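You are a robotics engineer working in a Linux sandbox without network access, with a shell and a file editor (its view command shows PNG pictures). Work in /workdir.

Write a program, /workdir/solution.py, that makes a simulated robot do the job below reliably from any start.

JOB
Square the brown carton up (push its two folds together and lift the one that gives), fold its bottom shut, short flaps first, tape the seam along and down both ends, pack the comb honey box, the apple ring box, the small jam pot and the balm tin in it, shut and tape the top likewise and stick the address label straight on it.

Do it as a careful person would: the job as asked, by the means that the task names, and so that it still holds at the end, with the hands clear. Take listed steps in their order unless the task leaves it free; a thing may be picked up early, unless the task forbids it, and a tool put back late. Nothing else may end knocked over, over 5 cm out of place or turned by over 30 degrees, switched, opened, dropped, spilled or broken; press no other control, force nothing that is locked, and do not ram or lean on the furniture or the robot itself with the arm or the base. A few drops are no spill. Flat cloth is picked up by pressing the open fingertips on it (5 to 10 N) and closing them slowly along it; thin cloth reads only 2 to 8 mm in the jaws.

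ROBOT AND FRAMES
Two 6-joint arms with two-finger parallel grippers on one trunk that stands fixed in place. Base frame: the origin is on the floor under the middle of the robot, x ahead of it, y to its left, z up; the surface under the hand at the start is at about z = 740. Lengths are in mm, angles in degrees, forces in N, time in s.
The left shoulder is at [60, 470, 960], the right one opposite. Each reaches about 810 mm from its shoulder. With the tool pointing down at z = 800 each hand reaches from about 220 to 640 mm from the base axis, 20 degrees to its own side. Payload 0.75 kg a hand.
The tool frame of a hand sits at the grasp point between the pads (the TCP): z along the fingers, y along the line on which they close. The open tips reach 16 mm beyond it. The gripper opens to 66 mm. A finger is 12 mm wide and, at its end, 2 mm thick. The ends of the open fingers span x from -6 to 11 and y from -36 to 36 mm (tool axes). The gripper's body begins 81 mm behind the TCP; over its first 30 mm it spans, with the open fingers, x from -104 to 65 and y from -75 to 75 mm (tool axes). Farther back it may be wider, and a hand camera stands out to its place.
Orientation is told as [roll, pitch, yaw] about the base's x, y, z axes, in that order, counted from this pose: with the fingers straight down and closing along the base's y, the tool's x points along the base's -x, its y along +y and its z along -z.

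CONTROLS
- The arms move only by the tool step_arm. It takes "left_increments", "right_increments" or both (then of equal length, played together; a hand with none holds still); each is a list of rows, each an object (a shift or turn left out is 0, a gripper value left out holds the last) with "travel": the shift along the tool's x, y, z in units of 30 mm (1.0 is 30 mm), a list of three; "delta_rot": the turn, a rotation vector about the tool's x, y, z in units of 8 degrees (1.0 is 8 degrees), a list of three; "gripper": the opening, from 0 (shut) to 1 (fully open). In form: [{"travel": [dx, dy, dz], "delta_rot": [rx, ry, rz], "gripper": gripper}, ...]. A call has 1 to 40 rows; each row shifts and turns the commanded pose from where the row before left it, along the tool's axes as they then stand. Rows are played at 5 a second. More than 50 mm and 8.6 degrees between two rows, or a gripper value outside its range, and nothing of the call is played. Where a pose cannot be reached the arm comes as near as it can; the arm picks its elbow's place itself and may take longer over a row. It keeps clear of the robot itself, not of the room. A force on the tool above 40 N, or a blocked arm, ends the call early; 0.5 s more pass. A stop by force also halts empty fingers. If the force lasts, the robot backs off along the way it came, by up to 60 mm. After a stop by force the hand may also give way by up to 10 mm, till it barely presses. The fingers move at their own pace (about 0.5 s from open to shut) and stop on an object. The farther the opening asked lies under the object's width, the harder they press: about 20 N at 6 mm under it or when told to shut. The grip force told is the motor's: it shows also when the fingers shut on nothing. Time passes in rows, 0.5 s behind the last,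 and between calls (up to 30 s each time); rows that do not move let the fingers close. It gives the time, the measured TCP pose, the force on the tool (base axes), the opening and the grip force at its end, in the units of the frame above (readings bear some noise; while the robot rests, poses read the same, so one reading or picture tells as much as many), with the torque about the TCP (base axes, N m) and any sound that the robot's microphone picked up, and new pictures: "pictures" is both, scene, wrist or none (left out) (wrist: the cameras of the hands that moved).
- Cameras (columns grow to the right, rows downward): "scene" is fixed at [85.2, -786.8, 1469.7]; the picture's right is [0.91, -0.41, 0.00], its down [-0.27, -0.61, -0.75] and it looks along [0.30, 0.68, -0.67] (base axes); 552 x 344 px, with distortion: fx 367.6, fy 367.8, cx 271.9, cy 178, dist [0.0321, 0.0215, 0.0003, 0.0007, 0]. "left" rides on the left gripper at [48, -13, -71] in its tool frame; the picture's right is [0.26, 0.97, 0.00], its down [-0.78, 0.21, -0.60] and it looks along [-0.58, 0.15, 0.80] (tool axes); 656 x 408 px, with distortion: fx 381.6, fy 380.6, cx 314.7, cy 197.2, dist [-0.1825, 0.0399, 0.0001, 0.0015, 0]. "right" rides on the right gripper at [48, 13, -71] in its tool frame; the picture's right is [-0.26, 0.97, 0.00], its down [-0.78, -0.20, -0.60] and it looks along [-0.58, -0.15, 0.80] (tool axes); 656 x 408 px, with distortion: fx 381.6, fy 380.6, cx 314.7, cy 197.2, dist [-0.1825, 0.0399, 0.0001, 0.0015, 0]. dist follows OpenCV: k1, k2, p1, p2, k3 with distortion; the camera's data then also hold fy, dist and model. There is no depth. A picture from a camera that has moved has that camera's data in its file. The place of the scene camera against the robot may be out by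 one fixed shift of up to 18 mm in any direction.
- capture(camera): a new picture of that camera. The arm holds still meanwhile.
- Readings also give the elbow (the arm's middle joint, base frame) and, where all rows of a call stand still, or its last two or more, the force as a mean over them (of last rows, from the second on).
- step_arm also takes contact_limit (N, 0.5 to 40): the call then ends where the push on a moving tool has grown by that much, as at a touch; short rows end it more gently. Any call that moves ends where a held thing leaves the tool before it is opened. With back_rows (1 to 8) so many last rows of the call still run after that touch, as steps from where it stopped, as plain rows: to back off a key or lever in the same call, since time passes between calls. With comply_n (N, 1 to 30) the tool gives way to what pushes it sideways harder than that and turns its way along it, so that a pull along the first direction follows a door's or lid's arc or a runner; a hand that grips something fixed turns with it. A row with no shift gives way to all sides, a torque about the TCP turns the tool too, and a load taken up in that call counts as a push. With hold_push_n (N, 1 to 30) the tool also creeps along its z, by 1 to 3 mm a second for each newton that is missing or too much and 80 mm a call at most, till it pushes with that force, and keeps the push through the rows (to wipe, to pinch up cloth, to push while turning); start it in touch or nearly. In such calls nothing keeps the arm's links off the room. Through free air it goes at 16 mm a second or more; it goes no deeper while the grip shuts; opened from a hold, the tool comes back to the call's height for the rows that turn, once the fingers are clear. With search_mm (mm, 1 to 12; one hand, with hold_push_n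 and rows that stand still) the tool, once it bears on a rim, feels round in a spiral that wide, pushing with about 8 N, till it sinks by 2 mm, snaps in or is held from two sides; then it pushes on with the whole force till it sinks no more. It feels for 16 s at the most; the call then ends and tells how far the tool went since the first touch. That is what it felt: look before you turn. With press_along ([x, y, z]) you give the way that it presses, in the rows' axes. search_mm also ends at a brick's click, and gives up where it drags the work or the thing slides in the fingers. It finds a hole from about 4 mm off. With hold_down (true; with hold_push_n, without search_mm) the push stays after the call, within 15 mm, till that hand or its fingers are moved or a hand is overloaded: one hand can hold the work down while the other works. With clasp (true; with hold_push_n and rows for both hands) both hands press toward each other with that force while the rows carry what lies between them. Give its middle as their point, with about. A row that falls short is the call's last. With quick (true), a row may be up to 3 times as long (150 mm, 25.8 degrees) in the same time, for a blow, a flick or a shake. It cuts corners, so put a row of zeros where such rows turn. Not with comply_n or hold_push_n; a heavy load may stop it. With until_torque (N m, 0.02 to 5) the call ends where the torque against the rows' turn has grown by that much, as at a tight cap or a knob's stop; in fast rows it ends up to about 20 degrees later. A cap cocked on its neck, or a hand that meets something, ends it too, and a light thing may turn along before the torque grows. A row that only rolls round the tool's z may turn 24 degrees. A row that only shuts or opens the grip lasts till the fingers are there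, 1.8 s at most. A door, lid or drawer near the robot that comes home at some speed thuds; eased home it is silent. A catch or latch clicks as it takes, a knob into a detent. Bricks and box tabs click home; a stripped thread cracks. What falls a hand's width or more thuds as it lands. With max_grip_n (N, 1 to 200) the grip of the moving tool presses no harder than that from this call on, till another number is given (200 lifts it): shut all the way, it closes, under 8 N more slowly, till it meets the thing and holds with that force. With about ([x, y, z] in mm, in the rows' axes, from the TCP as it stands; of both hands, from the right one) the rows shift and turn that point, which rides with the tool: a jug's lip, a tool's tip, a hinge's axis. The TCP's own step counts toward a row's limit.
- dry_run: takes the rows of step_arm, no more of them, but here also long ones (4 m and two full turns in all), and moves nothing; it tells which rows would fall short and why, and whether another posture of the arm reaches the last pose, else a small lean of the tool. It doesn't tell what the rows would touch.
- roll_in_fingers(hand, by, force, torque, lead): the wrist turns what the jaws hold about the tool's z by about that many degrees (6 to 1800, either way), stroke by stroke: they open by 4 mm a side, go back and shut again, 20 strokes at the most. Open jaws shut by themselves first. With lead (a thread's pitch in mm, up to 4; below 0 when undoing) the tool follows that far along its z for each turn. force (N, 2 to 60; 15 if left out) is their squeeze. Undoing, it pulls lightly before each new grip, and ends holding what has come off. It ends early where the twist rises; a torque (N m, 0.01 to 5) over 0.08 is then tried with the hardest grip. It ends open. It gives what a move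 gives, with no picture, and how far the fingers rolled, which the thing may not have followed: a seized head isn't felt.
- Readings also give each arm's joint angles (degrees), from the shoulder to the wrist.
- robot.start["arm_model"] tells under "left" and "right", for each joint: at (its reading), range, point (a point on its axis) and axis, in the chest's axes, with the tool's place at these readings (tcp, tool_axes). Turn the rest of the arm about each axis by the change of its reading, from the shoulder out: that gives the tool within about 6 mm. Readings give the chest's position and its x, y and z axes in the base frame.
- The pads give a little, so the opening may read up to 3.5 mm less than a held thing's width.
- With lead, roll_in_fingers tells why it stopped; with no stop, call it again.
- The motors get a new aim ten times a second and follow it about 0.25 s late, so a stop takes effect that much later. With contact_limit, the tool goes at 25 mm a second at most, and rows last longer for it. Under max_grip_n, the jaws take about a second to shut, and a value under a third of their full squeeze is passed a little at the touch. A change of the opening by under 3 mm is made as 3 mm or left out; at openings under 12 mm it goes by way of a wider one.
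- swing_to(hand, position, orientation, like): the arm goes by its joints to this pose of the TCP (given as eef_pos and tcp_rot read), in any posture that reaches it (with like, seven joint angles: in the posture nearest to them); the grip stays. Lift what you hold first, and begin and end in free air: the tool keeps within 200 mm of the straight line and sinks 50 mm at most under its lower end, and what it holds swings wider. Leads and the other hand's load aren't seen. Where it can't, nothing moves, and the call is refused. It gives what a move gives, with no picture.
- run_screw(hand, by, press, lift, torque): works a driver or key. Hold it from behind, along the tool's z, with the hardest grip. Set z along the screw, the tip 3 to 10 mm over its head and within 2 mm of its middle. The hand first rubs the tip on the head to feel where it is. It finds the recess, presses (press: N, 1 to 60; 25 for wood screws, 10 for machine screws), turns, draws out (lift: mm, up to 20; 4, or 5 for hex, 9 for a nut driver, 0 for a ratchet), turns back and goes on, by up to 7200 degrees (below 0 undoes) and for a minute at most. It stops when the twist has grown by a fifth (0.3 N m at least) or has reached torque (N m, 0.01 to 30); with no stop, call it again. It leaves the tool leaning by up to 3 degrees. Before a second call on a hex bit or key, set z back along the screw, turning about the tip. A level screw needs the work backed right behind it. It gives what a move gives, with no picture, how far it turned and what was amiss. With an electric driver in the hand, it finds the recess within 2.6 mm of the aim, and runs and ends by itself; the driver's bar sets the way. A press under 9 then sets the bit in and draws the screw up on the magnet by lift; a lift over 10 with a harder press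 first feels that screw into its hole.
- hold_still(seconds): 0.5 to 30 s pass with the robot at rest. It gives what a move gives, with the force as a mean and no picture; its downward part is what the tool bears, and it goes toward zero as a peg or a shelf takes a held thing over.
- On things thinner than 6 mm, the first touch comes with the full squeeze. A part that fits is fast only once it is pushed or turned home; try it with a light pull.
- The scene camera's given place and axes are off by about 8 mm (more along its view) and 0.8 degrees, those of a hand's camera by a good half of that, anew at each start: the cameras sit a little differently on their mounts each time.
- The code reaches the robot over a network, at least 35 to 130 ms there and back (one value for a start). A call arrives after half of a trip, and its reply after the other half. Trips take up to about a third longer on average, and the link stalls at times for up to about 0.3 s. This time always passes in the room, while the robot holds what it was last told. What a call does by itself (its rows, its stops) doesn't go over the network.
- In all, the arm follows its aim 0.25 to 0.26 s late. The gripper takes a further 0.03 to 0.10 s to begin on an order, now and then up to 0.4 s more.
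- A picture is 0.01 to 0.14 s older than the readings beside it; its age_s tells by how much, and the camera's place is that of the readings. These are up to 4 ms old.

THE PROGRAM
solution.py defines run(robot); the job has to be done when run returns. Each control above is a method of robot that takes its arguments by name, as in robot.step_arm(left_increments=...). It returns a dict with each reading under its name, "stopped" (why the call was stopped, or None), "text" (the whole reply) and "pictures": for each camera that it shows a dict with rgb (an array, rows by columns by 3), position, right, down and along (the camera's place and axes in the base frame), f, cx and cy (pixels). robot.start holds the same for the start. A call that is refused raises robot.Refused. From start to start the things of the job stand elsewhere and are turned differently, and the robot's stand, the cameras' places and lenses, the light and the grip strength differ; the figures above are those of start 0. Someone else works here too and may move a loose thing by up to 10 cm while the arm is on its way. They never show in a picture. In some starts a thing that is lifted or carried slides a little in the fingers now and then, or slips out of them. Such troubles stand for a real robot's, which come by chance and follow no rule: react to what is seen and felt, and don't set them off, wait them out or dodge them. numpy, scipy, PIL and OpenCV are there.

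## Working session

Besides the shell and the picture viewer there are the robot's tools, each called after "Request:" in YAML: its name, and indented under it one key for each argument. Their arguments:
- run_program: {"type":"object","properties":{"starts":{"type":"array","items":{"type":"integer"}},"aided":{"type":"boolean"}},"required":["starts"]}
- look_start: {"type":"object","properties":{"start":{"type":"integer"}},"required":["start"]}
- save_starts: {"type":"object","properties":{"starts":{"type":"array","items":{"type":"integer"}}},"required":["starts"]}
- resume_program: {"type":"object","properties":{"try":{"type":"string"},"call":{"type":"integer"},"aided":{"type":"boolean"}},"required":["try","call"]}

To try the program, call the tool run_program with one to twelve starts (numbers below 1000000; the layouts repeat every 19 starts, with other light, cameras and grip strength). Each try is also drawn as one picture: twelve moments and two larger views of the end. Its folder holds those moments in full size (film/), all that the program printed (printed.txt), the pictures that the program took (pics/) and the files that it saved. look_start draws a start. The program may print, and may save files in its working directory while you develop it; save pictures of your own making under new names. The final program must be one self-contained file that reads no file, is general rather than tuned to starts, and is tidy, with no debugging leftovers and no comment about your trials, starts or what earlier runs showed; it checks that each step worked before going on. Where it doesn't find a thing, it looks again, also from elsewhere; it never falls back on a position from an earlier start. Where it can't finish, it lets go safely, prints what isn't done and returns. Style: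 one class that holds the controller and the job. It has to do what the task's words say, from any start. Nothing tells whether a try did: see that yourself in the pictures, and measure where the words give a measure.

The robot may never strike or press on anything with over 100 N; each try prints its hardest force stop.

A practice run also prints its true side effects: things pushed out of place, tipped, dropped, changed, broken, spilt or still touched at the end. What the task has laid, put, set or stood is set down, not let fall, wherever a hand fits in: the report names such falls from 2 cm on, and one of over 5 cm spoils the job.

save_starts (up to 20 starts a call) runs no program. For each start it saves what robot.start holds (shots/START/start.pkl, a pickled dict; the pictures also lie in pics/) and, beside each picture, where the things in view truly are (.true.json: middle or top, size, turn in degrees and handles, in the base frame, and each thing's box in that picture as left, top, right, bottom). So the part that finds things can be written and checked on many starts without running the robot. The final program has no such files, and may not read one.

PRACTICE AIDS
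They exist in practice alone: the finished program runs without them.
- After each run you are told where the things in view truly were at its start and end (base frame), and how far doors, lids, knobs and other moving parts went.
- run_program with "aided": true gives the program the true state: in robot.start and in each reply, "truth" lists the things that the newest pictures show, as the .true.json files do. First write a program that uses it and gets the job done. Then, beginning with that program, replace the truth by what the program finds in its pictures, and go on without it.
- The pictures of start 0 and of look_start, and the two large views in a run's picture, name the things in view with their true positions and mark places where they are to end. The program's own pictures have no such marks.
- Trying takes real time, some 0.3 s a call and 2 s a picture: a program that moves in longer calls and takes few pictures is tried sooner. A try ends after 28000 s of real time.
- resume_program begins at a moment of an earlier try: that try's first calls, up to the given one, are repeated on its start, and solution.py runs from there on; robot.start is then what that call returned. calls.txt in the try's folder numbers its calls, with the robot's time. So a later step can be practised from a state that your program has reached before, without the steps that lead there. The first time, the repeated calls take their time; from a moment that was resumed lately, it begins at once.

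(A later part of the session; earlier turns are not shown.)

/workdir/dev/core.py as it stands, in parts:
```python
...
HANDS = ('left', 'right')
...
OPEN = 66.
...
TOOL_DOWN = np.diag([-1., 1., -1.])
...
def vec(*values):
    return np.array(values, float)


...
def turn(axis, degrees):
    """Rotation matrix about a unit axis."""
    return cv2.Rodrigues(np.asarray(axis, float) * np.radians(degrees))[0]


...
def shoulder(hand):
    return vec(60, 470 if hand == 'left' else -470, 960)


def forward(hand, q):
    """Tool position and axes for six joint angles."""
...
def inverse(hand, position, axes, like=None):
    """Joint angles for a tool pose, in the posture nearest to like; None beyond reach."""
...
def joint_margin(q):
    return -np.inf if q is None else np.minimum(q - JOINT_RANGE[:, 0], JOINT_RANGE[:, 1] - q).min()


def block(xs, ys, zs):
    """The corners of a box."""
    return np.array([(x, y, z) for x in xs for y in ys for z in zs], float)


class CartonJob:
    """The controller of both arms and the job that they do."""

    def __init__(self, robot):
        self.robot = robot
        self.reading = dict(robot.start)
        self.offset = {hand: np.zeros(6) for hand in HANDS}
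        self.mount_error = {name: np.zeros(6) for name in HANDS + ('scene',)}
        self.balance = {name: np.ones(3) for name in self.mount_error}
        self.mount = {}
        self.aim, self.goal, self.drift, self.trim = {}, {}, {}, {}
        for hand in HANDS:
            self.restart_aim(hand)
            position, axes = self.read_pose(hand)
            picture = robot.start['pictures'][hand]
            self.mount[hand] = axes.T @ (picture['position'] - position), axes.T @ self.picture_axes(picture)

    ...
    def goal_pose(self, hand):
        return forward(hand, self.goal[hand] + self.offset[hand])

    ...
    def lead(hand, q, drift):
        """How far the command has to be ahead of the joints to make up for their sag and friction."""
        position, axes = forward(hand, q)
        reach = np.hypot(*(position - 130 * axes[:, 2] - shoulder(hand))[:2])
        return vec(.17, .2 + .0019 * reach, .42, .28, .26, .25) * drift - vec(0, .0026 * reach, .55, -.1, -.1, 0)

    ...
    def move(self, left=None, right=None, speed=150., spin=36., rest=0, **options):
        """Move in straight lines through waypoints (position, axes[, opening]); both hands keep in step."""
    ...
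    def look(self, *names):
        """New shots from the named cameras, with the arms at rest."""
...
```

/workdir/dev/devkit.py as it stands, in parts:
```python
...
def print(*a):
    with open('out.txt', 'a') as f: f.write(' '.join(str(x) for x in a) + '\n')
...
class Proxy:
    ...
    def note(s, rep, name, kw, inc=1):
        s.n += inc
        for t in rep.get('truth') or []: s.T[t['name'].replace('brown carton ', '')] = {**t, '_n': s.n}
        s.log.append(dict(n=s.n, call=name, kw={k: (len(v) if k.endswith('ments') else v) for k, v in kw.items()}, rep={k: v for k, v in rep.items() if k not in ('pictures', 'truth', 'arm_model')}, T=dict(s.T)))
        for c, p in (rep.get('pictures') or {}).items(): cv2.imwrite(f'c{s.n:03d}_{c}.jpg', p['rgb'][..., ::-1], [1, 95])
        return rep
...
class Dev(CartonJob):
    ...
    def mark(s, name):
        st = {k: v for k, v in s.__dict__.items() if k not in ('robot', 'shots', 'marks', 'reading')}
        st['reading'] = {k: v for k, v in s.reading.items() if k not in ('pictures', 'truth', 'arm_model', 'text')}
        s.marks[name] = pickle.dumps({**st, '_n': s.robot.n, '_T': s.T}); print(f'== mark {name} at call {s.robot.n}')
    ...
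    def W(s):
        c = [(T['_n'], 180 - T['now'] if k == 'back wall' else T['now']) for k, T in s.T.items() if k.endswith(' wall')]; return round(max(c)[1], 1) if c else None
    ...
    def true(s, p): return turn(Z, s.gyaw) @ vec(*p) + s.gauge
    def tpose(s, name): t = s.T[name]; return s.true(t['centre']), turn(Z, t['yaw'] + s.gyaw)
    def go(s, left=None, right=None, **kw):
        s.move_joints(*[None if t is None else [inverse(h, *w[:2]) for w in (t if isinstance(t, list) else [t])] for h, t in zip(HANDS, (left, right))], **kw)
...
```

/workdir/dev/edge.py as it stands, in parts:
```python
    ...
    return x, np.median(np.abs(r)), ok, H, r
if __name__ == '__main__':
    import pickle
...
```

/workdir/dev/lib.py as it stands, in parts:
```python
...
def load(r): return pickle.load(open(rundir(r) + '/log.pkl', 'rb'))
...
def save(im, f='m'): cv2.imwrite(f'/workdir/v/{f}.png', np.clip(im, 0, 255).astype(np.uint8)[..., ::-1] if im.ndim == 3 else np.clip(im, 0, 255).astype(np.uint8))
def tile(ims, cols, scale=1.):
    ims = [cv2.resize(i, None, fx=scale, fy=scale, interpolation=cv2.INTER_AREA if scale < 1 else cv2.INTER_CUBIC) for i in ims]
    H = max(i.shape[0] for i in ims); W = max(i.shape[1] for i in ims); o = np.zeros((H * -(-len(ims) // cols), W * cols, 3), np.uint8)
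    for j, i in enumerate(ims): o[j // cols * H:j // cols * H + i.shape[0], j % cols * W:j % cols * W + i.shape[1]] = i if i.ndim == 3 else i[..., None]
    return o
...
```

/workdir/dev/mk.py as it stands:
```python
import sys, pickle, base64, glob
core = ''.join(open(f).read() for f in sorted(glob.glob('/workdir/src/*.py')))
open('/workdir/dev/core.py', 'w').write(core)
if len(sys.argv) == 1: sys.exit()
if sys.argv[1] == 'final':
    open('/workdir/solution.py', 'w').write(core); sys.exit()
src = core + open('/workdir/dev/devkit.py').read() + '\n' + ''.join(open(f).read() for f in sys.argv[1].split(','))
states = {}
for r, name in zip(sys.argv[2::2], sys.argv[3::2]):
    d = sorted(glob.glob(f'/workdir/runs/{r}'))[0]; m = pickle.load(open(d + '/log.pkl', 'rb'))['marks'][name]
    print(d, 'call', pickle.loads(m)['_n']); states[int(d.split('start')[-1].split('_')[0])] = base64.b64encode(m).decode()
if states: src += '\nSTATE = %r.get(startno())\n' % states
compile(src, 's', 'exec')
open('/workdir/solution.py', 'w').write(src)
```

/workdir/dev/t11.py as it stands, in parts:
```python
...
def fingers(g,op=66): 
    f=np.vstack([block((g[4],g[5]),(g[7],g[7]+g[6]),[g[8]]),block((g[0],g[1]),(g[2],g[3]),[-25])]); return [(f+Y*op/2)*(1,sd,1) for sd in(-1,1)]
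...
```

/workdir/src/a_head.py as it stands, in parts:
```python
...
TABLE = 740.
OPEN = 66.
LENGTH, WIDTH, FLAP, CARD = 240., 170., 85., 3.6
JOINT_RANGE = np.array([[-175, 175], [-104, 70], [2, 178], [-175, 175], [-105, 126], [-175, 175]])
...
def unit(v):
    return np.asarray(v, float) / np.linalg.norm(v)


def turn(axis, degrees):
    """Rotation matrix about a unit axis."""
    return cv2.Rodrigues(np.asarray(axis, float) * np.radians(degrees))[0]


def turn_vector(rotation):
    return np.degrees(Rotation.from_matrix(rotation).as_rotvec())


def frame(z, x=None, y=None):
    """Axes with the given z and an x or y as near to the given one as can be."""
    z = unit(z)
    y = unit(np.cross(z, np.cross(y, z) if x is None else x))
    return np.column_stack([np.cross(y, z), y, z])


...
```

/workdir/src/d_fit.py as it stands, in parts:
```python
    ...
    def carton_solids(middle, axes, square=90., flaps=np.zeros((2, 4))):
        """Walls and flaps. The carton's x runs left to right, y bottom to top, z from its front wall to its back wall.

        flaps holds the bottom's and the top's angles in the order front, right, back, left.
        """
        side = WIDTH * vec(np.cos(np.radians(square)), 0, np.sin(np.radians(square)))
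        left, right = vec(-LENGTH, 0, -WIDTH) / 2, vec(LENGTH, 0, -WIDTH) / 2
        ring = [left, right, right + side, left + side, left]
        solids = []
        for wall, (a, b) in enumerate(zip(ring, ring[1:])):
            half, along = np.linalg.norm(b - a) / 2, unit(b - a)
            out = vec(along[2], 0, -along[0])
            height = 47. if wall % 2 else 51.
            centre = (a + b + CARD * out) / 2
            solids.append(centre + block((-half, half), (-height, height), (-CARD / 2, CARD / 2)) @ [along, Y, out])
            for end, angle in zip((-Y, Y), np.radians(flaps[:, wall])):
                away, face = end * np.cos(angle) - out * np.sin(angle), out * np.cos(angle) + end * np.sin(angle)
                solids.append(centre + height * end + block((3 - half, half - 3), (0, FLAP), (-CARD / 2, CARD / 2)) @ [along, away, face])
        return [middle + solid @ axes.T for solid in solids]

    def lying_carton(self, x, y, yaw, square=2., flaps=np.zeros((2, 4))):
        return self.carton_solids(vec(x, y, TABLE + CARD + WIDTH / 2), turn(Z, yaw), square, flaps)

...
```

View /workdir/v/m.png

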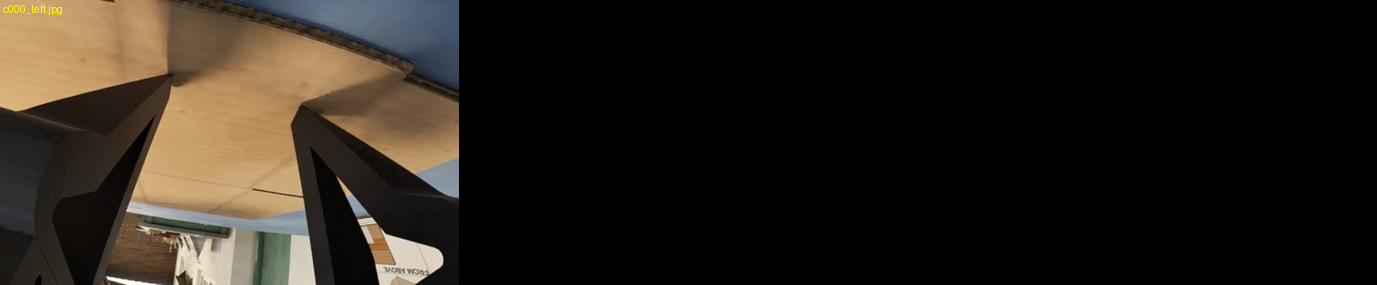

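```bash
cd /workdir/dev; python3 - <<'E'
import cv2,glob,numpy as np
fs=sorted(glob.glob('/workdir/runs/014_start43/c*_scene.jpg'))[-6:]
ims=[cv2.resize(cv2.imread(f)[120:344,130:430],None,fx=1.5,fy=1.5,interpolation=cv2.INTER_CUBIC) for f in fs]
cv2.imwrite('/workdir/v/m.png',np.vstack([np.hstack(ims[:3]),np.hstack(ims[3:])]))
E
```

```text
(no output)
```

View /workdir/v/m.png

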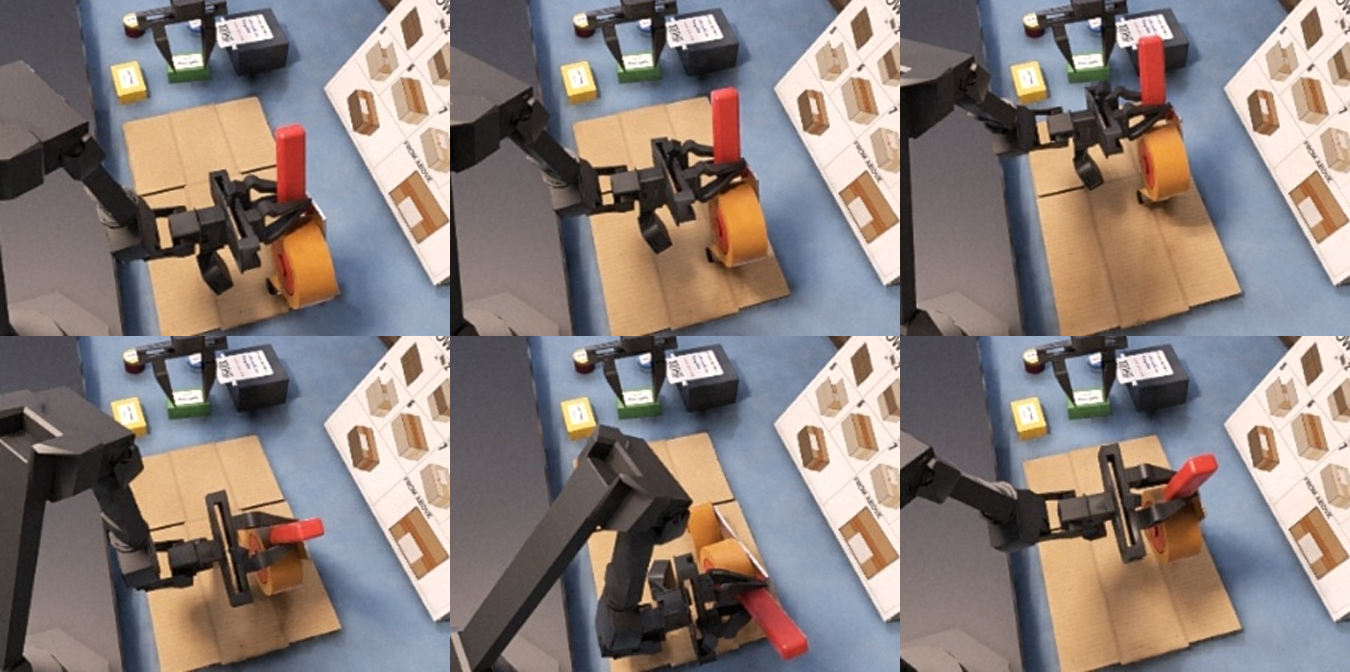

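```bash
cd /workdir/dev; python3 - <<'E'
import cv2,glob,numpy as np
a=cv2.imread('/workdir/runs/010_start43/c004_right.jpg')[205:310,275:400]
b=cv2.imread('/workdir/runs/010_start43/c021_left.jpg')[195:300,270:395]
ims=[cv2.resize(i,None,fx=4,fy=4,interpolation=cv2.INTER_CUBIC) for i in (a,b)]
cv2.imwrite('/workdir/v/m.png',np.hstack(ims))
print([ (f,cv2.imread(f).shape) for f in sorted(glob.glob('/workdir/runs/014_start43/film/*'))[-2:]])
E
grep -i -m5 'tape\|sound\|heard' ../runs/014_start43/printed.txt; python3 - <<'E'
import pickle
D=pickle.load(open('/workdir/runs/014_start43/log.pkl','rb'))
for L in D['log']:
    print(L['n'],[l for l in L['rep'].get('text','').split('\n') if not l.startswith(('left','right','chest','clock'))][:3])
E
```

```text
[('/workdir/runs/014_start43/film/10_88s.png', (400, 640, 3)), ('/workdir/runs/014_start43/film/11_88s.png', (400, 640, 3))]
0 []
20 []
21 []
22 ['taken']
23 []
24 ['taken']
25 []
26 ['taken']
27 []
28 ['taken']
29 []
30 ['taken']
31 []
32 ['taken']
33 []
34 ['taken']
```

View /workdir/v/m.png

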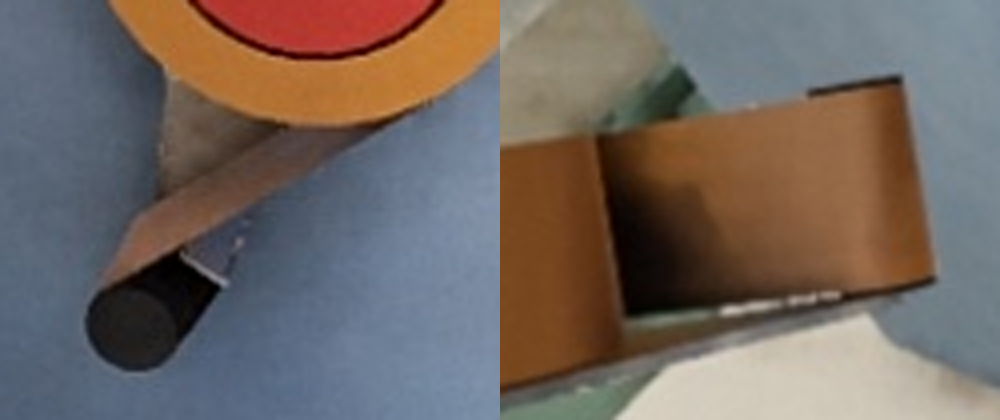

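```bash
cd /workdir/dev; cat > lay.py <<'E'
from lib import *
import json, os
def layouts():
    out = {}
    for k in range(19):
        T = {}
        for f in glob.glob(f'/workdir/shots/{k}/**/*.true.json', recursive=True):
            j = json.load(open(f)); j = j if isinstance(j, list) else j.get('things', j)
            for t in j: T[t['name'].replace('brown carton ', '')] = t
        for d in glob.glob(f'/workdir/runs/0*_start{k}'):
            if os.path.exists(d + '/log.pkl'):
                L = pickle.load(open(d + '/log.pkl', 'rb'))['log']
                if len(L) > 10 and L[1]['n'] == 1 and 'T' in L[10]: T = {**L[10]['T'], **T}
        out[k] = T
    return out
if __name__ == '__main__':
    ims = []
    for k, T in layouts().items():
        im = np.full((175, 290, 3), 255, np.uint8); P = lambda p: np.round(np.c_[(400 - p[:, 1]) / 4, (800 - p[:, 0]) / 4] * 8).astype(np.int32)
        def rect(c, sz, yaw, col):
            cv2.polylines(im, [P(vec(*c[:2]) + (np.array([[-1, -1], [1, -1], [1, 1], [-1, 1]]) * vec(*sz[:2]) / 2) @ turn(Z, yaw)[:2, :2].T)], True, col, 1, cv2.LINE_AA, 3)
        for y in (0,): cv2.line(im, (100, 0), (100, 175), (220, 220, 220))
        cv2.line(im, (0, 162), (290, 162), (0, 0, 0)); cv2.line(im, (0, 100), (290, 100), (220, 220, 220))
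        for n, t in T.items():
            if n == 'brown carton': rect(vec(*t['centre']) + turn(Z, t['yaw'])[:, 0] * 85, (410, 272), t['yaw'], (160, 100, 30)); rect(t['centre'], (240, 101), t['yaw'], (200, 170, 120))
            elif 'size' in t and 'centre' in t: rect(t['centre'], t['size'], t['yaw'], {'red': (255, 0, 0), 'lab': (0, 0, 0), 'lea': (128, 128, 128), 'add': (150, 150, 150)}.get(n[:3], (0, 120, 255)))
        cv2.putText(im, str(k), (3, 14), 0, .5, (0, 0, 0)); cv2.rectangle(im, (0, 0), (289, 174), (0, 0, 0)); ims.append(im)
    save(tile(ims, 5))
E
python3 lay.py
```

```text
Traceback (most recent call last):
  File "/workdir/dev/lay.py", line 18, in <module>
    for k, T in layouts().items():
                ~~~~~~~^^
  File "/workdir/dev/lay.py", line 12, in layouts
    L = pickle.load(open(d + '/log.pkl', 'rb'))['log']
        ~~~~~~~~~~~~~~~~~~~~~~~~~~~~~~~~~~~~~~~^^^^^^^
TypeError: list indices must be integers or slices, not str
```

View /workdir/v/m.png

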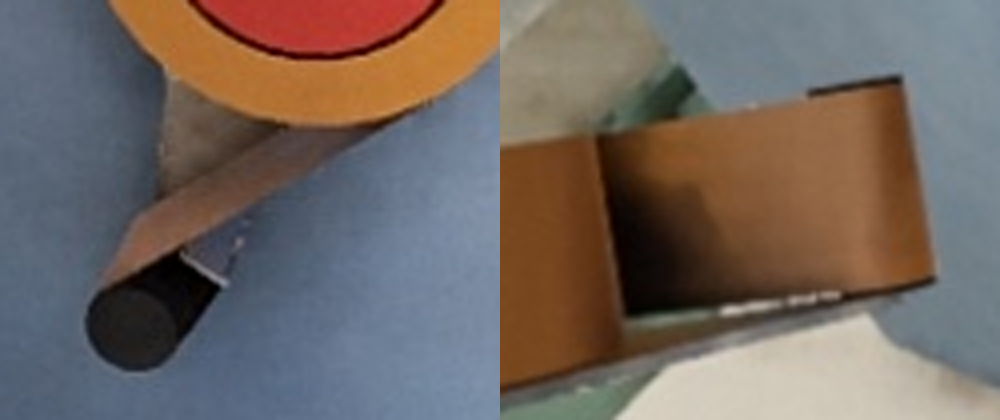

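```bash
cd /workdir/dev; sed -i "s#runs/0\*_start{k}#runs/009_start{k}#" lay.py; python3 lay.py && echo ok
```

```text
ok
```

View /workdir/v/m.png

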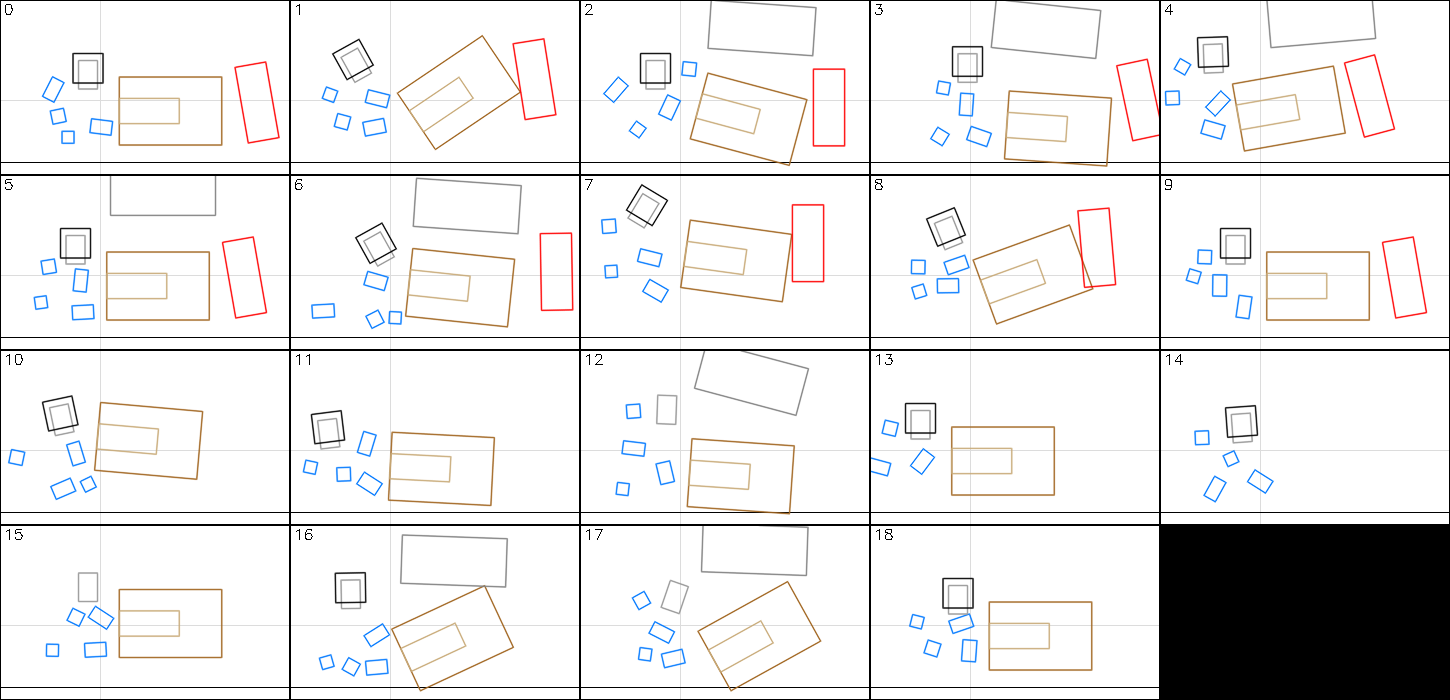

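```bash
cd /workdir/dev; python3 - <<'E'
p='/workdir/src/a_head.py'; s=open(p).read(); s=s.replace("240., 170., 85., 3.6","240., 170., 85., 4.")
s=s.replace("def turn(axis, degrees):",'''def cos(degrees):
    return np.cos(np.radians(degrees))


def sin(degrees):
    return np.sin(np.radians(degrees))


def turn(axis, degrees):''')
open(p,'w').write(s)
p='/workdir/src/d_fit.py'; s=open(p).read()
s=s.replace("""        side = WIDTH * vec(np.cos(np.radians(square)), 0, np.sin(np.radians(square)))
        left, right = vec(-LENGTH, 0, -WIDTH) / 2, vec(LENGTH, 0, -WIDTH) / 2
""","""        side = WIDTH * vec(cos(square), 0, sin(square))
        left, right = -(LENGTH * X + side) / 2, (LENGTH * X - side) / 2
""")
s=s.replace("""        return self.carton_solids(vec(x, y, TABLE + CARD + WIDTH / 2), turn(Z, yaw), square, flaps)""","""        middle = vec(x, y, TABLE + 3.5) + turn(Z, yaw) @ vec(cos(square), 0, sin(square)) * WIDTH / 2
        return self.carton_solids(middle, turn(Z, yaw), square, flaps)""")
open(p,'w').write(s)
s=open('devkit.py').read()
s=s.replace("    def go(s,",'''    def tc(s):
        """true carton: middle, axes, square, flaps"""
        T = s.T; sides = ('front', 'right', 'back', 'left'); sq = s.W()
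        fl = np.array([[T.get(f'{w} {e} flap', {}).get('now', 0) for w in sides] for e in ('bottom', 'top')])
        so = s.carton_solids(vec(0, 0, 0), np.eye(3), sq, fl); names = [n for w in sides for n in ('brown carton' if w == 'front' else w + ' wall', w + ' bottom flap', w + ' top flap')]
        for back in (0, 1, 2, 3, 5, 99):
            top = max(T[n]['_n'] for n in names if n in T); use = [(x.mean(0), s.true(T[n]['centre'])) for n, x in zip(names, so) if n in T and T[n]['_n'] >= top - back]
            if len(use) > 3: break
        a, b = map(np.array, zip(*use)); R = Rotation.align_vectors(b - b.mean(0), a - a.mean(0))[0].as_matrix()
        return b.mean(0) - R @ a.mean(0), R, sq, fl
    def pc(s):
        m, R, sq, fl = s.tc(); print(f'   carton {m.round()} yaw {np.degrees(np.arctan2(R[1, 0], R[0, 0])):.1f} v {R[:, 1].round(2).tolist()} sq {sq} flaps(f r b l) {fl.round().astype(int).tolist()}'); return m, R, sq, fl
    def go(s,''')
open('devkit.py','w').write(s)
E
cat > e9.py <<'E'
def tip(p, R, op=None, at=(3, 0, 17)): return (p - R @ vec(*at), R) + (() if op is None else (op,))
def clasp(m, R, sq, gap, up, gam=35, slide=0):
    """poses of both hands on the short walls; up is the carton-fixed up direction of the hands"""
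    out = []
    for sg in (-1, 1):
        Rt = frame(-sg * R[:, 0] * cos(gam) - R @ up * sin(gam), x=R @ up)
        out.append(tip(m + R @ (sg * (120 + 4 / sin(sq) + gap) * X + slide * vec(cos(sq), 0, sin(sq))), Rt, 60, (8, 0, 17)))
    return out
def standup(s):
    s.look('right', 'scene'); m, R, sq, fl = s.pc(); up = unit(vec(0, -.8, 1))
    L, Rr = clasp(m + Z * 170, R, sq, 45, up); s.move((s.goal_pose('left')[0] + vec(0, 50, 170), None), (s.goal_pose('right')[0] + vec(0, -150, 50), None))
    s.go(L, Rr, opening=60); s.move(*clasp(m, R, sq, 45, up)); s.move(*clasp(m, R, sq, 8, up), speed=60); s.move(*clasp(m, R, sq, -7, up), speed=30)
    s.move(*clasp(m + Z * 100, R, sq, -7, up), speed=80, pictures='both'); s.pc()
    goal = vec(340, -200, 876); Rg = turn(Z, -68) @ turn(X, -90); rv = turn_vector(R.T @ Rg)
    way = [clasp(m + (goal - m) * t * vec(1, 1, 0) + Z * 100, R @ turn(rv, t), sq, -7, up) for t in np.linspace(0, 1, 11)[1:]]
    s.move(*[list(w) for w in zip(*way)], spin=25, pictures='both'); s.pc()
    s.move(*clasp(goal + Z * 1, Rg, sq, -7, up), speed=40, pictures='both'); s.pc()
    s.move(*clasp(goal + Z * 1, Rg, sq, 10, up), speed=30); s.move(*clasp(goal + Z * 10, Rg, sq, 60, up)); s.move(*clasp(goal + Z * 190, Rg, sq, 60, up), pictures='both'); s.pc(); s.mark('up')
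def shear(s):
    m, R, sq, fl = s.pc(); u, w = R[:, 0], R[:, 2]; C = m + 120 * u + 85 * (u * cos(sq) + w * sin(sq)); C[2] = 1012
    RL = frame(-Z * cos(48) + u * sin(48), x=Z); pl = C - 180 * u + 2 * w - Z * 8
    def Rp(a, dz=0, op=None):
        d = u * cos(a) + w * sin(a); n = u * sin(a) - w * cos(a); return (C - 100 * d + 2 * n + Z * (dz - 16), frame(-Z, x=-d), op)
    s.go((pl + Z * 60, RL), Rp(sq, 60), opening=40); s.move((pl, RL), Rp(sq), speed=60); s.move((pl, RL, 0), Rp(sq, 0, 0), rest=3, pictures='both'); s.pc(); a = sq
    for amax in (100, 120, 140, 155):
        s.move(None, [Rp(x) for x in np.linspace(a, amax, 8)[1:]], spin=25, pictures='both'); s.pc()
        s.move(None, [Rp(x) for x in np.linspace(amax, 90, 8)[1:]], spin=25); s.move(None, Rp(90, 0, 66), rest=3); s.move(None, Rp(90, 45, 66), rest=5, pictures='both'); a = s.pc()[2]
        s.move(None, Rp(a, 45, 40)); s.move(None, Rp(a, 0, 40)); s.move(None, Rp(a, 0, 0), rest=3)
    s.move(None, [Rp(x) for x in np.linspace(a, 90, 4)[1:]], spin=25); s.move((pl, RL, 40), Rp(90, 0, 40), rest=3); s.move((pl + Z * 70, RL), Rp(90, 70), pictures='both'); s.pc(); s.mark('square')
def exp(s):
    standup(s); shear(s)
E
python3 mk.py e9.py 011_start24 sq
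```

```text
/workdir/runs/011_start24 call 35
```

Request:
resume_program:
  try: "011_start24"
  call: 35
  aided: true

```text
start 24: the program ran to its end; ended at 102 s after 4 calls; force stops 0; side effects: none; picture: runs/015_start24/film.png
truly, at the start (base frame, mm): brown carton middle [358.0, -145.0, 742.0], turned -90.0 degrees; comb honey box middle [253.0, 70.0, 755.0], turned -87.0 degrees; brown carton inside top [313.0, -145.0, 828.0], turned -90.0 degrees; apple ring box middle [380.0, 79.0, 758.0], turned 174.0 degrees; small jam pot middle [292.0, 238.0, 759.0], turned 8.0 degrees; balm tin middle [435.0, 207.0, 753.0], turned -171.0 degrees; address label middle [503.0, 100.0, 815.0], turned -90.0 degrees; label feeder middle [529.0, 100.0, 777.0], turned -90.0 degrees; brown carton left bottom flap middle [268.0, -110.0, 749.0], turned to 0.0 degrees (shut 90.0, open 0.0); brown carton left wall middle [358.0, -110.0, 749.0], turned to 2.0 degrees (shut 90.0, open 0.0); brown carton front bottom flap middle [264.0, -145.0, 742.0], turned to 0.0 degrees (shut 90.0, open 0.0); brown carton back bottom flap middle [264.0, -315.0, 752.0], turned to 0.0 degrees (shut 90.0, open 0.0); brown carton back wall middle [358.0, -315.0, 752.0], turned to 178.0 degrees (shut 90.0, open 0.0); brown carton left top flap middle [448.0, -110.0, 749.0], turned to 0.0 degrees (shut 90.0, open 0.0); brown carton front top flap middle [452.0, -145.0, 742.0], turned to 0.0 degrees (shut 90.0, open 0.0); brown carton right bottom flap middle [268.0, -350.0, 745.0], turned to -0.0 degrees (shut 90.0, open 0.0)
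truly, at the end (base frame, mm): brown carton middle [390.0, -207.0, 742.0], turned -84.0 degrees; comb honey box middle [253.0, 70.0, 755.0], turned -87.0 degrees; apple ring box middle [380.0, 79.0, 758.0], turned 174.0 degrees; balm tin middle [435.0, 207.0, 753.0], turned -171.0 degrees; address label middle [503.0, 100.0, 815.0], turned -90.0 degrees; brown carton back wall middle [398.0, -277.0, 900.0], turned to 114.6 degrees (shut 90.0, open 0.0); brown carton right wall middle [408.0, -363.0, 820.0], turned to 65.4 degrees (shut 90.0, open 0.0); brown carton back bottom flap middle [305.0, -288.0, 900.0], turned to 0.1 degrees (shut 90.0, open 0.0); brown carton back top flap middle [491.0, -267.0, 900.0], turned to 0.2 degrees (shut 90.0, open 0.0); brown carton left bottom flap middle [291.0, -132.0, 822.0], turned to -0.0 degrees (shut 90.0, open 0.0); brown carton right bottom flap middle [318.0, -373.0, 820.0], turned to 0.0 degrees (shut 90.0, open 0.0); brown carton right top flap middle [497.0, -353.0, 820.0], turned to 0.0 degrees (shut 90.0, open 0.0); red tape gun middle [392.0, -576.0, 769.0], turned 10.0 degrees; brown carton front bottom flap middle [297.0, -218.0, 742.0], turned to 0.6 degrees (shut 90.0, open 0.0); label feeder middle [529.0, 100.0, 777.0], turned -90.0 degrees; leaflet middle [737.0, -250.0, 873.0], turned -90.0 degrees
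truly, parts that move: brown carton left bottom flap turns from 90 (shut) to 0 (open) degrees: 0 at the start, 0 to 0 on the way, -0 at the end; brown carton left wall turns from 90 (shut) to 0 (open) degrees: 2 at the start, 2 to 2 on the way, 2 at the end; brown carton front bottom flap turns from 90 (shut) to 0 (open) degrees: 0 at the start, 0 to 0.6 on the way, 0.6 at the end; brown carton back bottom flap turns from 90 (shut) to 0 (open) degrees: 0 at the start, 0 to 0.1 on the way, 0.1 at the end; brown carton back wall turns from 90 (shut) to 0 (open) degrees: 178 at the start, 114.6 to 178 on the way, 114.6 at the end; brown carton left top flap turns from 90 (shut) to 0 (open) degrees: 0 at the start, 0 to 0 on the way, 0 at the end; brown carton front top flap turns from 90 (shut) to 0 (open) degrees: 0 at the start, 0 to 0 on the way, 0 at the end; brown carton right bottom flap turns from 90 (shut) to 0 (open) degrees: -0 at the start, -0 to -0 on the way, 0 at the end
```

```bash
cd /workdir/runs; cut -c1-190 $(ls -d 0* | tail -1)/out.txt
```

```text
#36 88s R[361 -264 972] e[1 0 2] F[1 1 -4] g50 C[390, -207, 742] y-84 t0 W65.4
   carton [ 396. -243.  821.] yaw -83.0 v [0.99, 0.12, -0.0] sq 65.4 flaps(f r b l) [[1, 0, 0, 0], [0, 0, 0, 0]]
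#37 90s L[349 56 955] e[1 0 1] F[-1 1 -5] g50 R[360 -414 1020] e[-1 0 0] F[0 1 -7] g50 C[390, -207, 742] y-84 t0 W65.4
#39 102s L[372 -58 993] e[1 -1 0] F[1 0 1] g60 R[417 -430 994] e[1 0 1] F[0 0 2] g60 C[390, -207, 742] y-84 t0 W65.4
Traceback (most recent call last):
  File "solution.py", line 663, in run
    try: exp(s)
         ~~~^^^
  File "solution.py", line 697, in exp
    standup(s); shear(s)
    ~~~~~~~^^^
  File "solution.py", line 678, in standup
    s.go(L, Rr, opening=60); s.move(*clasp(m, R, sq, 45, up)); s.move(*clasp(m, R, sq, 8, up), speed=60); s.move(*clasp(m, R, sq, -7, up), speed=30)
                             ~~~~~~^^^^^^^^^^^^^^^^^^^^^^^^^^
  File "solution.py", line 237, in move
    raise RuntimeError(f'the {hand} arm cannot reach {here[hand][0].round()}')
RuntimeError: the left arm cannot reach [371. -56. 965.]
```

```bash
cd /workdir; cat > src/e_room.py <<'E'

    # ---------------------------------------------------------------- keeping clear of things

    @staticmethod
    def arm_balls(hand, q, opening):
        """Balls (x, y, z, radius) that cover an arm; the first eight are its fingers."""
        position, axes = forward(hand, q)
        balls = [(3, side * (opening / 2 + out), z, radius) for side in (-1, 1)
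                 for out, z, radius in ((2, 11, 7), (5, -8, 12), (11, -32, 19), (12, -60, 22))]
        balls = np.array(balls + [(0, -54, -94, 25), (0, 54, -94, 25), (0, 0, -105, 34), (40, 0, -95, 28), (-80, 0, -106, 29),
                                  (-42, 0, -118, 26), (0, 0, -150, 38), (0, 0, -200, 42)], float)
        balls[:, :3] = position + balls[:, :3] @ axes.T
        elbow = shoulder(hand) + turn(Z, (-1 if hand == 'left' else 1) * q[0]) @ turn(Y, q[1]) @ vec(59.5, 0, 300)
        forearm = np.linspace(balls[-1, :3], elbow, 6)[1:]
        return np.vstack([balls, np.column_stack([forearm, np.full(5, 40.)])])

    @staticmethod
    def box_of(solid):
        """Middle, axes and half sizes of a box given by its corners."""
        edges = np.column_stack([solid[4] - solid[0], solid[2] - solid[0], solid[1] - solid[0]])
        sizes = np.linalg.norm(edges, axis=0)
        return solid.mean(axis=0), edges / sizes, sizes / 2

    @classmethod
    def gap(cls, balls, solids):
        """The least distance between balls and boxes."""
        least = np.inf
        for middle, axes, half in map(cls.box_of, solids):
            beyond = np.abs((balls[:, :3] - middle) @ axes) - half
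            least = min(least, (np.linalg.norm(np.maximum(beyond, 0), axis=1) + np.minimum(beyond.max(axis=1), 0) - balls[:, 3]).min())
        return least

    def leeway(self, left=None, right=None, cartons=None, ignore=()):
        """The least room, in mm or degrees, that poses leave to the joints' ends, the robot and the things about.

        cartons holds the carton's solids at each of the poses; only the fingers may touch them.
        """
        things = [solid for name, solid in self.things.items() if name not in ignore]
        ways = {hand: way if isinstance(way, list) else [way] for hand, way in zip(HANDS, (left, right)) if way is not None}
        least, before = np.inf, {}
        for index in range(max(map(len, ways.values()))):
            arms = []
            for hand, way in ways.items():
                position, axes, opening = (*way[min(index, len(way) - 1)], OPEN)[:3]
                q = inverse(hand, position, axes)
                if q is None or np.abs(q - before.get(hand, q)).max() > 100:
                    return -1000. + index
                before[hand] = q
                balls = self.arm_balls(hand, q, opening)
                arms.append(balls)
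                least = min(least, joint_margin(q) - 4, q[2] - 22, q[4] - 10, self.gap(balls, STAND) - 38, self.gap(balls, things),
                            (balls[8:, 2] - balls[8:, 3]).min() - TABLE - 5,
                            np.inf if cartons is None else self.gap(balls[8:], cartons[min(index, len(cartons) - 1)]))
            if len(arms) == 2:
                apart = np.linalg.norm(arms[0][:, None, :3] - arms[1][None, :, :3], axis=2) - arms[0][:, 3:] - arms[1][:, 3]
                least = min(least, apart.min() - 20)
        return least
E
python3 - <<'E'
p='/workdir/src/a_head.py'; s=open(p).read()
s=s.replace('''class CartonJob:''','''STAND = [block((-300, 150), (-620, 620), (700, 805)), block((-160, -40), (-60, 60), (800, 1800))]


class CartonJob:''')
s=s.replace("        self.mount = {}\n","        self.mount, self.things = {}, {}\n")
open(p,'w').write(s)
s=open('/workdir/dev/devkit.py').read()
s=s.replace("    def go(s,",'''    def tthings(s):
        s.things = {}
        for n, t in s.T.items():
            if n in ('comb honey box', 'apple ring box', 'small jam pot', 'balm tin', 'label feeder', 'red tape gun', 'address label'):
                h = vec(*t['size']) / 2 + .5; s.things[n] = s.true(t['centre']) + block(*[(-a, a) for a in h]) @ turn(Z, t['yaw'] + s.gyaw).T
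    def go(s,''',1)
s+='''
'''
open('/workdir/dev/devkit.py','w').write(s)
E
cat > dev/fake.py <<'E'
"""kinematic dry run of solution.py: python3 fake.py runglob call"""
import sys, os, pickle, glob, numpy as np, cv2, runpy, shutil
from core import *
d = sorted(glob.glob('/workdir/runs/' + sys.argv[1]))[0]; D = pickle.load(open(d + '/log.pkl', 'rb')); L = [l for l in D['log'] if l['n'] == int(sys.argv[2])][0]
k = d.split('start')[-1]; w = f'/tmp/fake_start{k}'; shutil.rmtree(w, ignore_errors=True); os.makedirs(w); os.chdir(w)
pics = {}
for x in D['shots']:
    if x['n'] <= L['n'] or x['args'][0] not in pics: pics[x['args'][0]] = x['args'][1]
class Robot:
    class Refused(Exception): pass
    def __init__(s):
        s.r = dict(L['rep']); s.r['pictures'] = pics; s.r['text'] = ''; s.r['stopped'] = None; s.start = dict(s.r)
        s.P = {h: (vec(*s.r[h + '_eef_pos']), Rotation.from_euler('xyz', s.r[h + '_tcp_rot'], degrees=True).as_matrix() @ TOOL_DOWN) for h in HANDS}
        if 'aim' in L: s.P = dict(L['aim'])
    def out(s):
        for h in HANDS:
            q = inverse(h, *s.P[h], vec(*s.r[h + '_joint angles'])[[0, 1, 3, 4, 5, 6]]); q = q - CartonJob.lead(h, q, 0); p, R = forward(h, q)
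            s.r[h + '_eef_pos'] = p.tolist(); s.r[h + '_tcp_rot'] = Rotation.from_matrix(R @ TOOL_DOWN).as_euler('xyz', degrees=True).tolist(); s.r[h + '_joint angles'] = list(np.insert(q, 2, 0))
        return dict(s.r)
    def step_arm(s, **kw):
        for h in HANDS:
            for row in kw.get(h + '_increments', []):
                p, R = s.P[h]; s.P[h] = p + R @ vec(*row['travel']) * 30, R @ turn(vec(*row['delta_rot']), 8)
                if 'gripper' in row: s.r[h + '_grip_width'] = row['gripper'] * 66
        s.r['clock'] += .5 + .2 * max(len(kw.get(h + '_increments', [])) for h in HANDS); return s.out()
    def swing_to(s, hand, position, orientation, like=None):
        s.P[hand] = vec(*position), Rotation.from_euler('xyz', orientation, degrees=True).as_matrix() @ TOOL_DOWN; return s.out()
    def __getattr__(s, n): return lambda **kw: s.out()
runpy.run_path('/workdir/solution.py')['run'](Robot())
print(''.join(l[:200] for l in open('out.txt') if not l.startswith('#') or '-v' in sys.argv))
E
cd dev; python3 - <<'E'
s=open('e9.py').read()
i=s.index('def clasp'); j=s.index('def shear')
s=s[:i]+'''def clasp(m, R, sq, gap, P):
    out = []
    for sg, (phi, gam, flip) in zip((-1, 1), P):
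        up = R @ vec(0, -sin(phi), cos(phi)); Rt = frame(-sg * R[:, 0] * cos(gam) - up * sin(gam), x=flip * up)
        out.append(tip(m + R @ (sg * (120 + 4 / sin(sq) + gap) * X), Rt, 60, (3 + 5 * flip, 0, 17)))
    return out
def standup(s):
    s.tthings(); s.look('right', 'scene'); m, R, sq, fl = s.pc()
    goal = vec(340, -200, 876); Rg = turn(Z, -68) @ turn(X, -90); rv = turn_vector(R.T @ Rg)
    path = [(m, R)] + [(m + (goal - m) * t * vec(1, 1, 0) + Z * 100, R @ turn(rv, t)) for t in np.linspace(0, 1, 7)] + [(goal + Z, Rg)]
    cartons = [s.carton_solids(*x, sq) for x in path]; P = []
    for i, h in enumerate(HANDS):
        sc = sorted([(round(min(s.leeway(**{h: [clasp(*x, sq, 0, [p, p])[i] for x in path]}, cartons=cartons), s.leeway(**{h: [clasp(*x, sq, 30, [p, p])[i] for x in (path[0], path[-1])]}) + 0), 1), p) for p in [(phi, gam, f) for phi in range(-15, 106, 15) for gam in (15, 25, 35, 45) for f in (1, -1)]])[::-1]
        print(h, sc[:5]); P.append(sc[0][1])
    s.go(*clasp(m + Z * 120, R, sq, 45, P), opening=60); s.move(*clasp(m, R, sq, 25, P)); s.move(*clasp(m, R, sq, 8, P), speed=60); s.move(*clasp(m, R, sq, -7, P), speed=30)
    s.move(*clasp(m + Z * 100, R, sq, -7, P), speed=80, pictures='both'); s.pc()
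    s.move(*[list(w) for w in zip(*[clasp(*x, sq, -7, P) for x in path[2:-1]])], spin=25, pictures='both'); s.pc()
    s.move(*clasp(goal + Z * 1, Rg, sq, -7, P), speed=40, pictures='both'); s.pc()
    s.move(*clasp(goal + Z * 1, Rg, sq, 10, P), speed=30); s.move(*clasp(goal + Z * 10, Rg, sq, 60, P)); s.move(*clasp(goal + Z * 170, Rg, sq, 70, P), pictures='both'); s.pc(); s.mark('up')
    if 'fake' in os.getcwd(): s.tc = lambda: (goal, Rg, sq, fl)
'''+s[j:]
s=s.replace("RL = frame(-Z * cos(48) + u * sin(48), x=Z)","RL = frame(-Z * cos(52) + u * sin(52), x=-Z)")
s=s.replace("frame(-Z, x=-d), op)","frame(-Z, x=-d), op)").replace("    s.go((pl + Z * 60, RL)","    print(s.leeway([(pl + Z * 60, RL), (pl, RL)], cartons=[s.carton_solids(m, R, sq)]), s.leeway(None, [Rp(x, 0, 0) for x in range(65, 156, 10)]))\n    s.go((pl + Z * 60, RL)")
open('e9.py','w').write(s)
E
python3 mk.py e9.py 011_start24 sq; time python3 fake.py 011_start24 35
```

```text
/workdir/runs/011_start24 call 35
   carton [ 390. -236.  826.] yaw -81.5 v [0.99, 0.14, 0.02] sq 132.6 flaps(f r b l) [[1, 0, 0, 0], [0, 0, 0, 0]]
left [(np.float64(17.4), (-15, 25, -1)), (np.float64(16.2), (-15, 15, -1)), (np.float64(16.1), (0, 25, -1)), (np.float64(15.4), (-15, 15, 1)), (np.float64(12.7), (0, 35, -1))]
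right [(np.float64(-21.2), (0, 45, -1)), (np.float64(-21.2), (-15, 45, -1)), (np.float64(-22.3), (-15, 35, -1)), (np.float64(-40.9), (-15, 45, 1)), (np.float64(-41.5), (0, 45, 1))]
   carton [ 390. -236.  826.] yaw -81.5 v [0.99, 0.14, 0.02] sq 132.6 flaps(f r b l) [[1, 0, 0, 0], [0, 0, 0, 0]]
Traceback (most recent call last):
  File "/workdir/solution.py", line 728, in run
    try: exp(s)
         ~~~^^^
  File "/workdir/solution.py", line 767, in exp
    standup(s); shear(s)
    ~~~~~~~^^^
  File "/workdir/solution.py", line 750, in standup
    s.move(*[list(w) for w in zip(*[clasp(*x, sq, -7, P) for x in path[2:-1]])], spin=25, pictures='both'); s.pc()
    ~~~~~~^^^^^^^^^^^^^^^^^^^^^^^^^^^^^^^^^^^^^^^^^^^^^^^^^^^^^^^^^^^^^^^^^^^^^^^^^^^^^^^^^^^^^^^^^^^^^^^^
  File "/workdir/solution.py", line 240, in move
    raise RuntimeError(f'the {hand} arm cannot reach {here[hand][0].round()}')
RuntimeError: the right arm cannot reach [ 399. -328.  926.]


real	0m1.559s
user	0m1.588s
sys	0m0.092s
```

```bash
cd /workdir/dev; cat > t15.py <<'E'
from lib import *
exec(open('e9.py').read().split('def standup')[0])
s=CartonJob.__new__(CartonJob); s.things={}
m=vec(396,-243,821);R=turn(Z,-83);sq=65.4
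goal = vec(340, -200, 876); Rg = turn(Z, -68) @ turn(X, -90); rv = turn_vector(R.T @ Rg)
path = [(m, R)] + [(m + (goal - m) * t * vec(1, 1, 0) + Z * 100, R @ turn(rv, t)) for t in np.linspace(0, 1, 4)] + [(goal + Z, Rg)]
for p in [(45,25,-1),(15,25,-1),(45,25,1),(15,25,1)]:
    print(p)
    for x in path:
        t=clasp(*x,sq,0,[p,p])[1]; q=inverse('right',*t[:2]); b=s.arm_balls('right',q,60)
        print('  ',q.round(),round(s.gap(b[8:],s.carton_solids(*x,sq))),round((b[8:,2]-b[8:,3]).min()-740))
E
python3 t15.py
```

```text
(45, 25, -1)
   [-18.  36. 124.  78.  76. 153.] 18 50
   [-18.  18. 125.  74.  80. 169.] 18 150
   [ -12.   18.  115.   60.   83. -152.] 18 174
   [  -6.   25.  103.   51.   94. -120.] 18 174
   [ -1.  36.  92.  49. 108. -93.] 18 150
   [ -1.  41.  92.  48. 104. -98.] 18 106
(15, 25, -1)
   [ -15.   35.  116.   65.   76. -168.] 31 62
   [ -15.   19.  116.   63.   83. -154.] 31 162
   [  -9.   24.  105.   52.   93. -119.] 31 174
   [ -4.  33.  93.  49. 106. -91.] 31 160
   [  0.  44.  86.  52. 119. -66.] 31 116
   [  0.  49.  85.  50. 116. -70.] 31 72
(45, 25, 1)
   [-18.  37. 123.  78.  76. -27.] 30 32
   [-18.  19. 125.  74.  80. -11.] 30 132
   [-12.  19. 115.  60.  83.  27.] 30 138
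   [ -6.  25. 103.  51.  94.  59.] 30 138
   [ -1.  36.  93.  49. 108.  86.] 30 132
   [ -1.  41.  93.  48. 104.  81.] 30 88
(15, 25, 1)
   [-15.  36. 116.  65.  76.  12.] 25 25
   [-15.  20. 116.  62.  83.  25.] 25 125
   [-10.  24. 105.  52.  92.  60.] 25 138
   [ -4.  33.  94.  48. 106.  88.] 25 145
   [ -0.  43.  87.  51. 118. 113.] 25 114
   [ -0.  49.  86.  50. 115. 109.] 25 70
```

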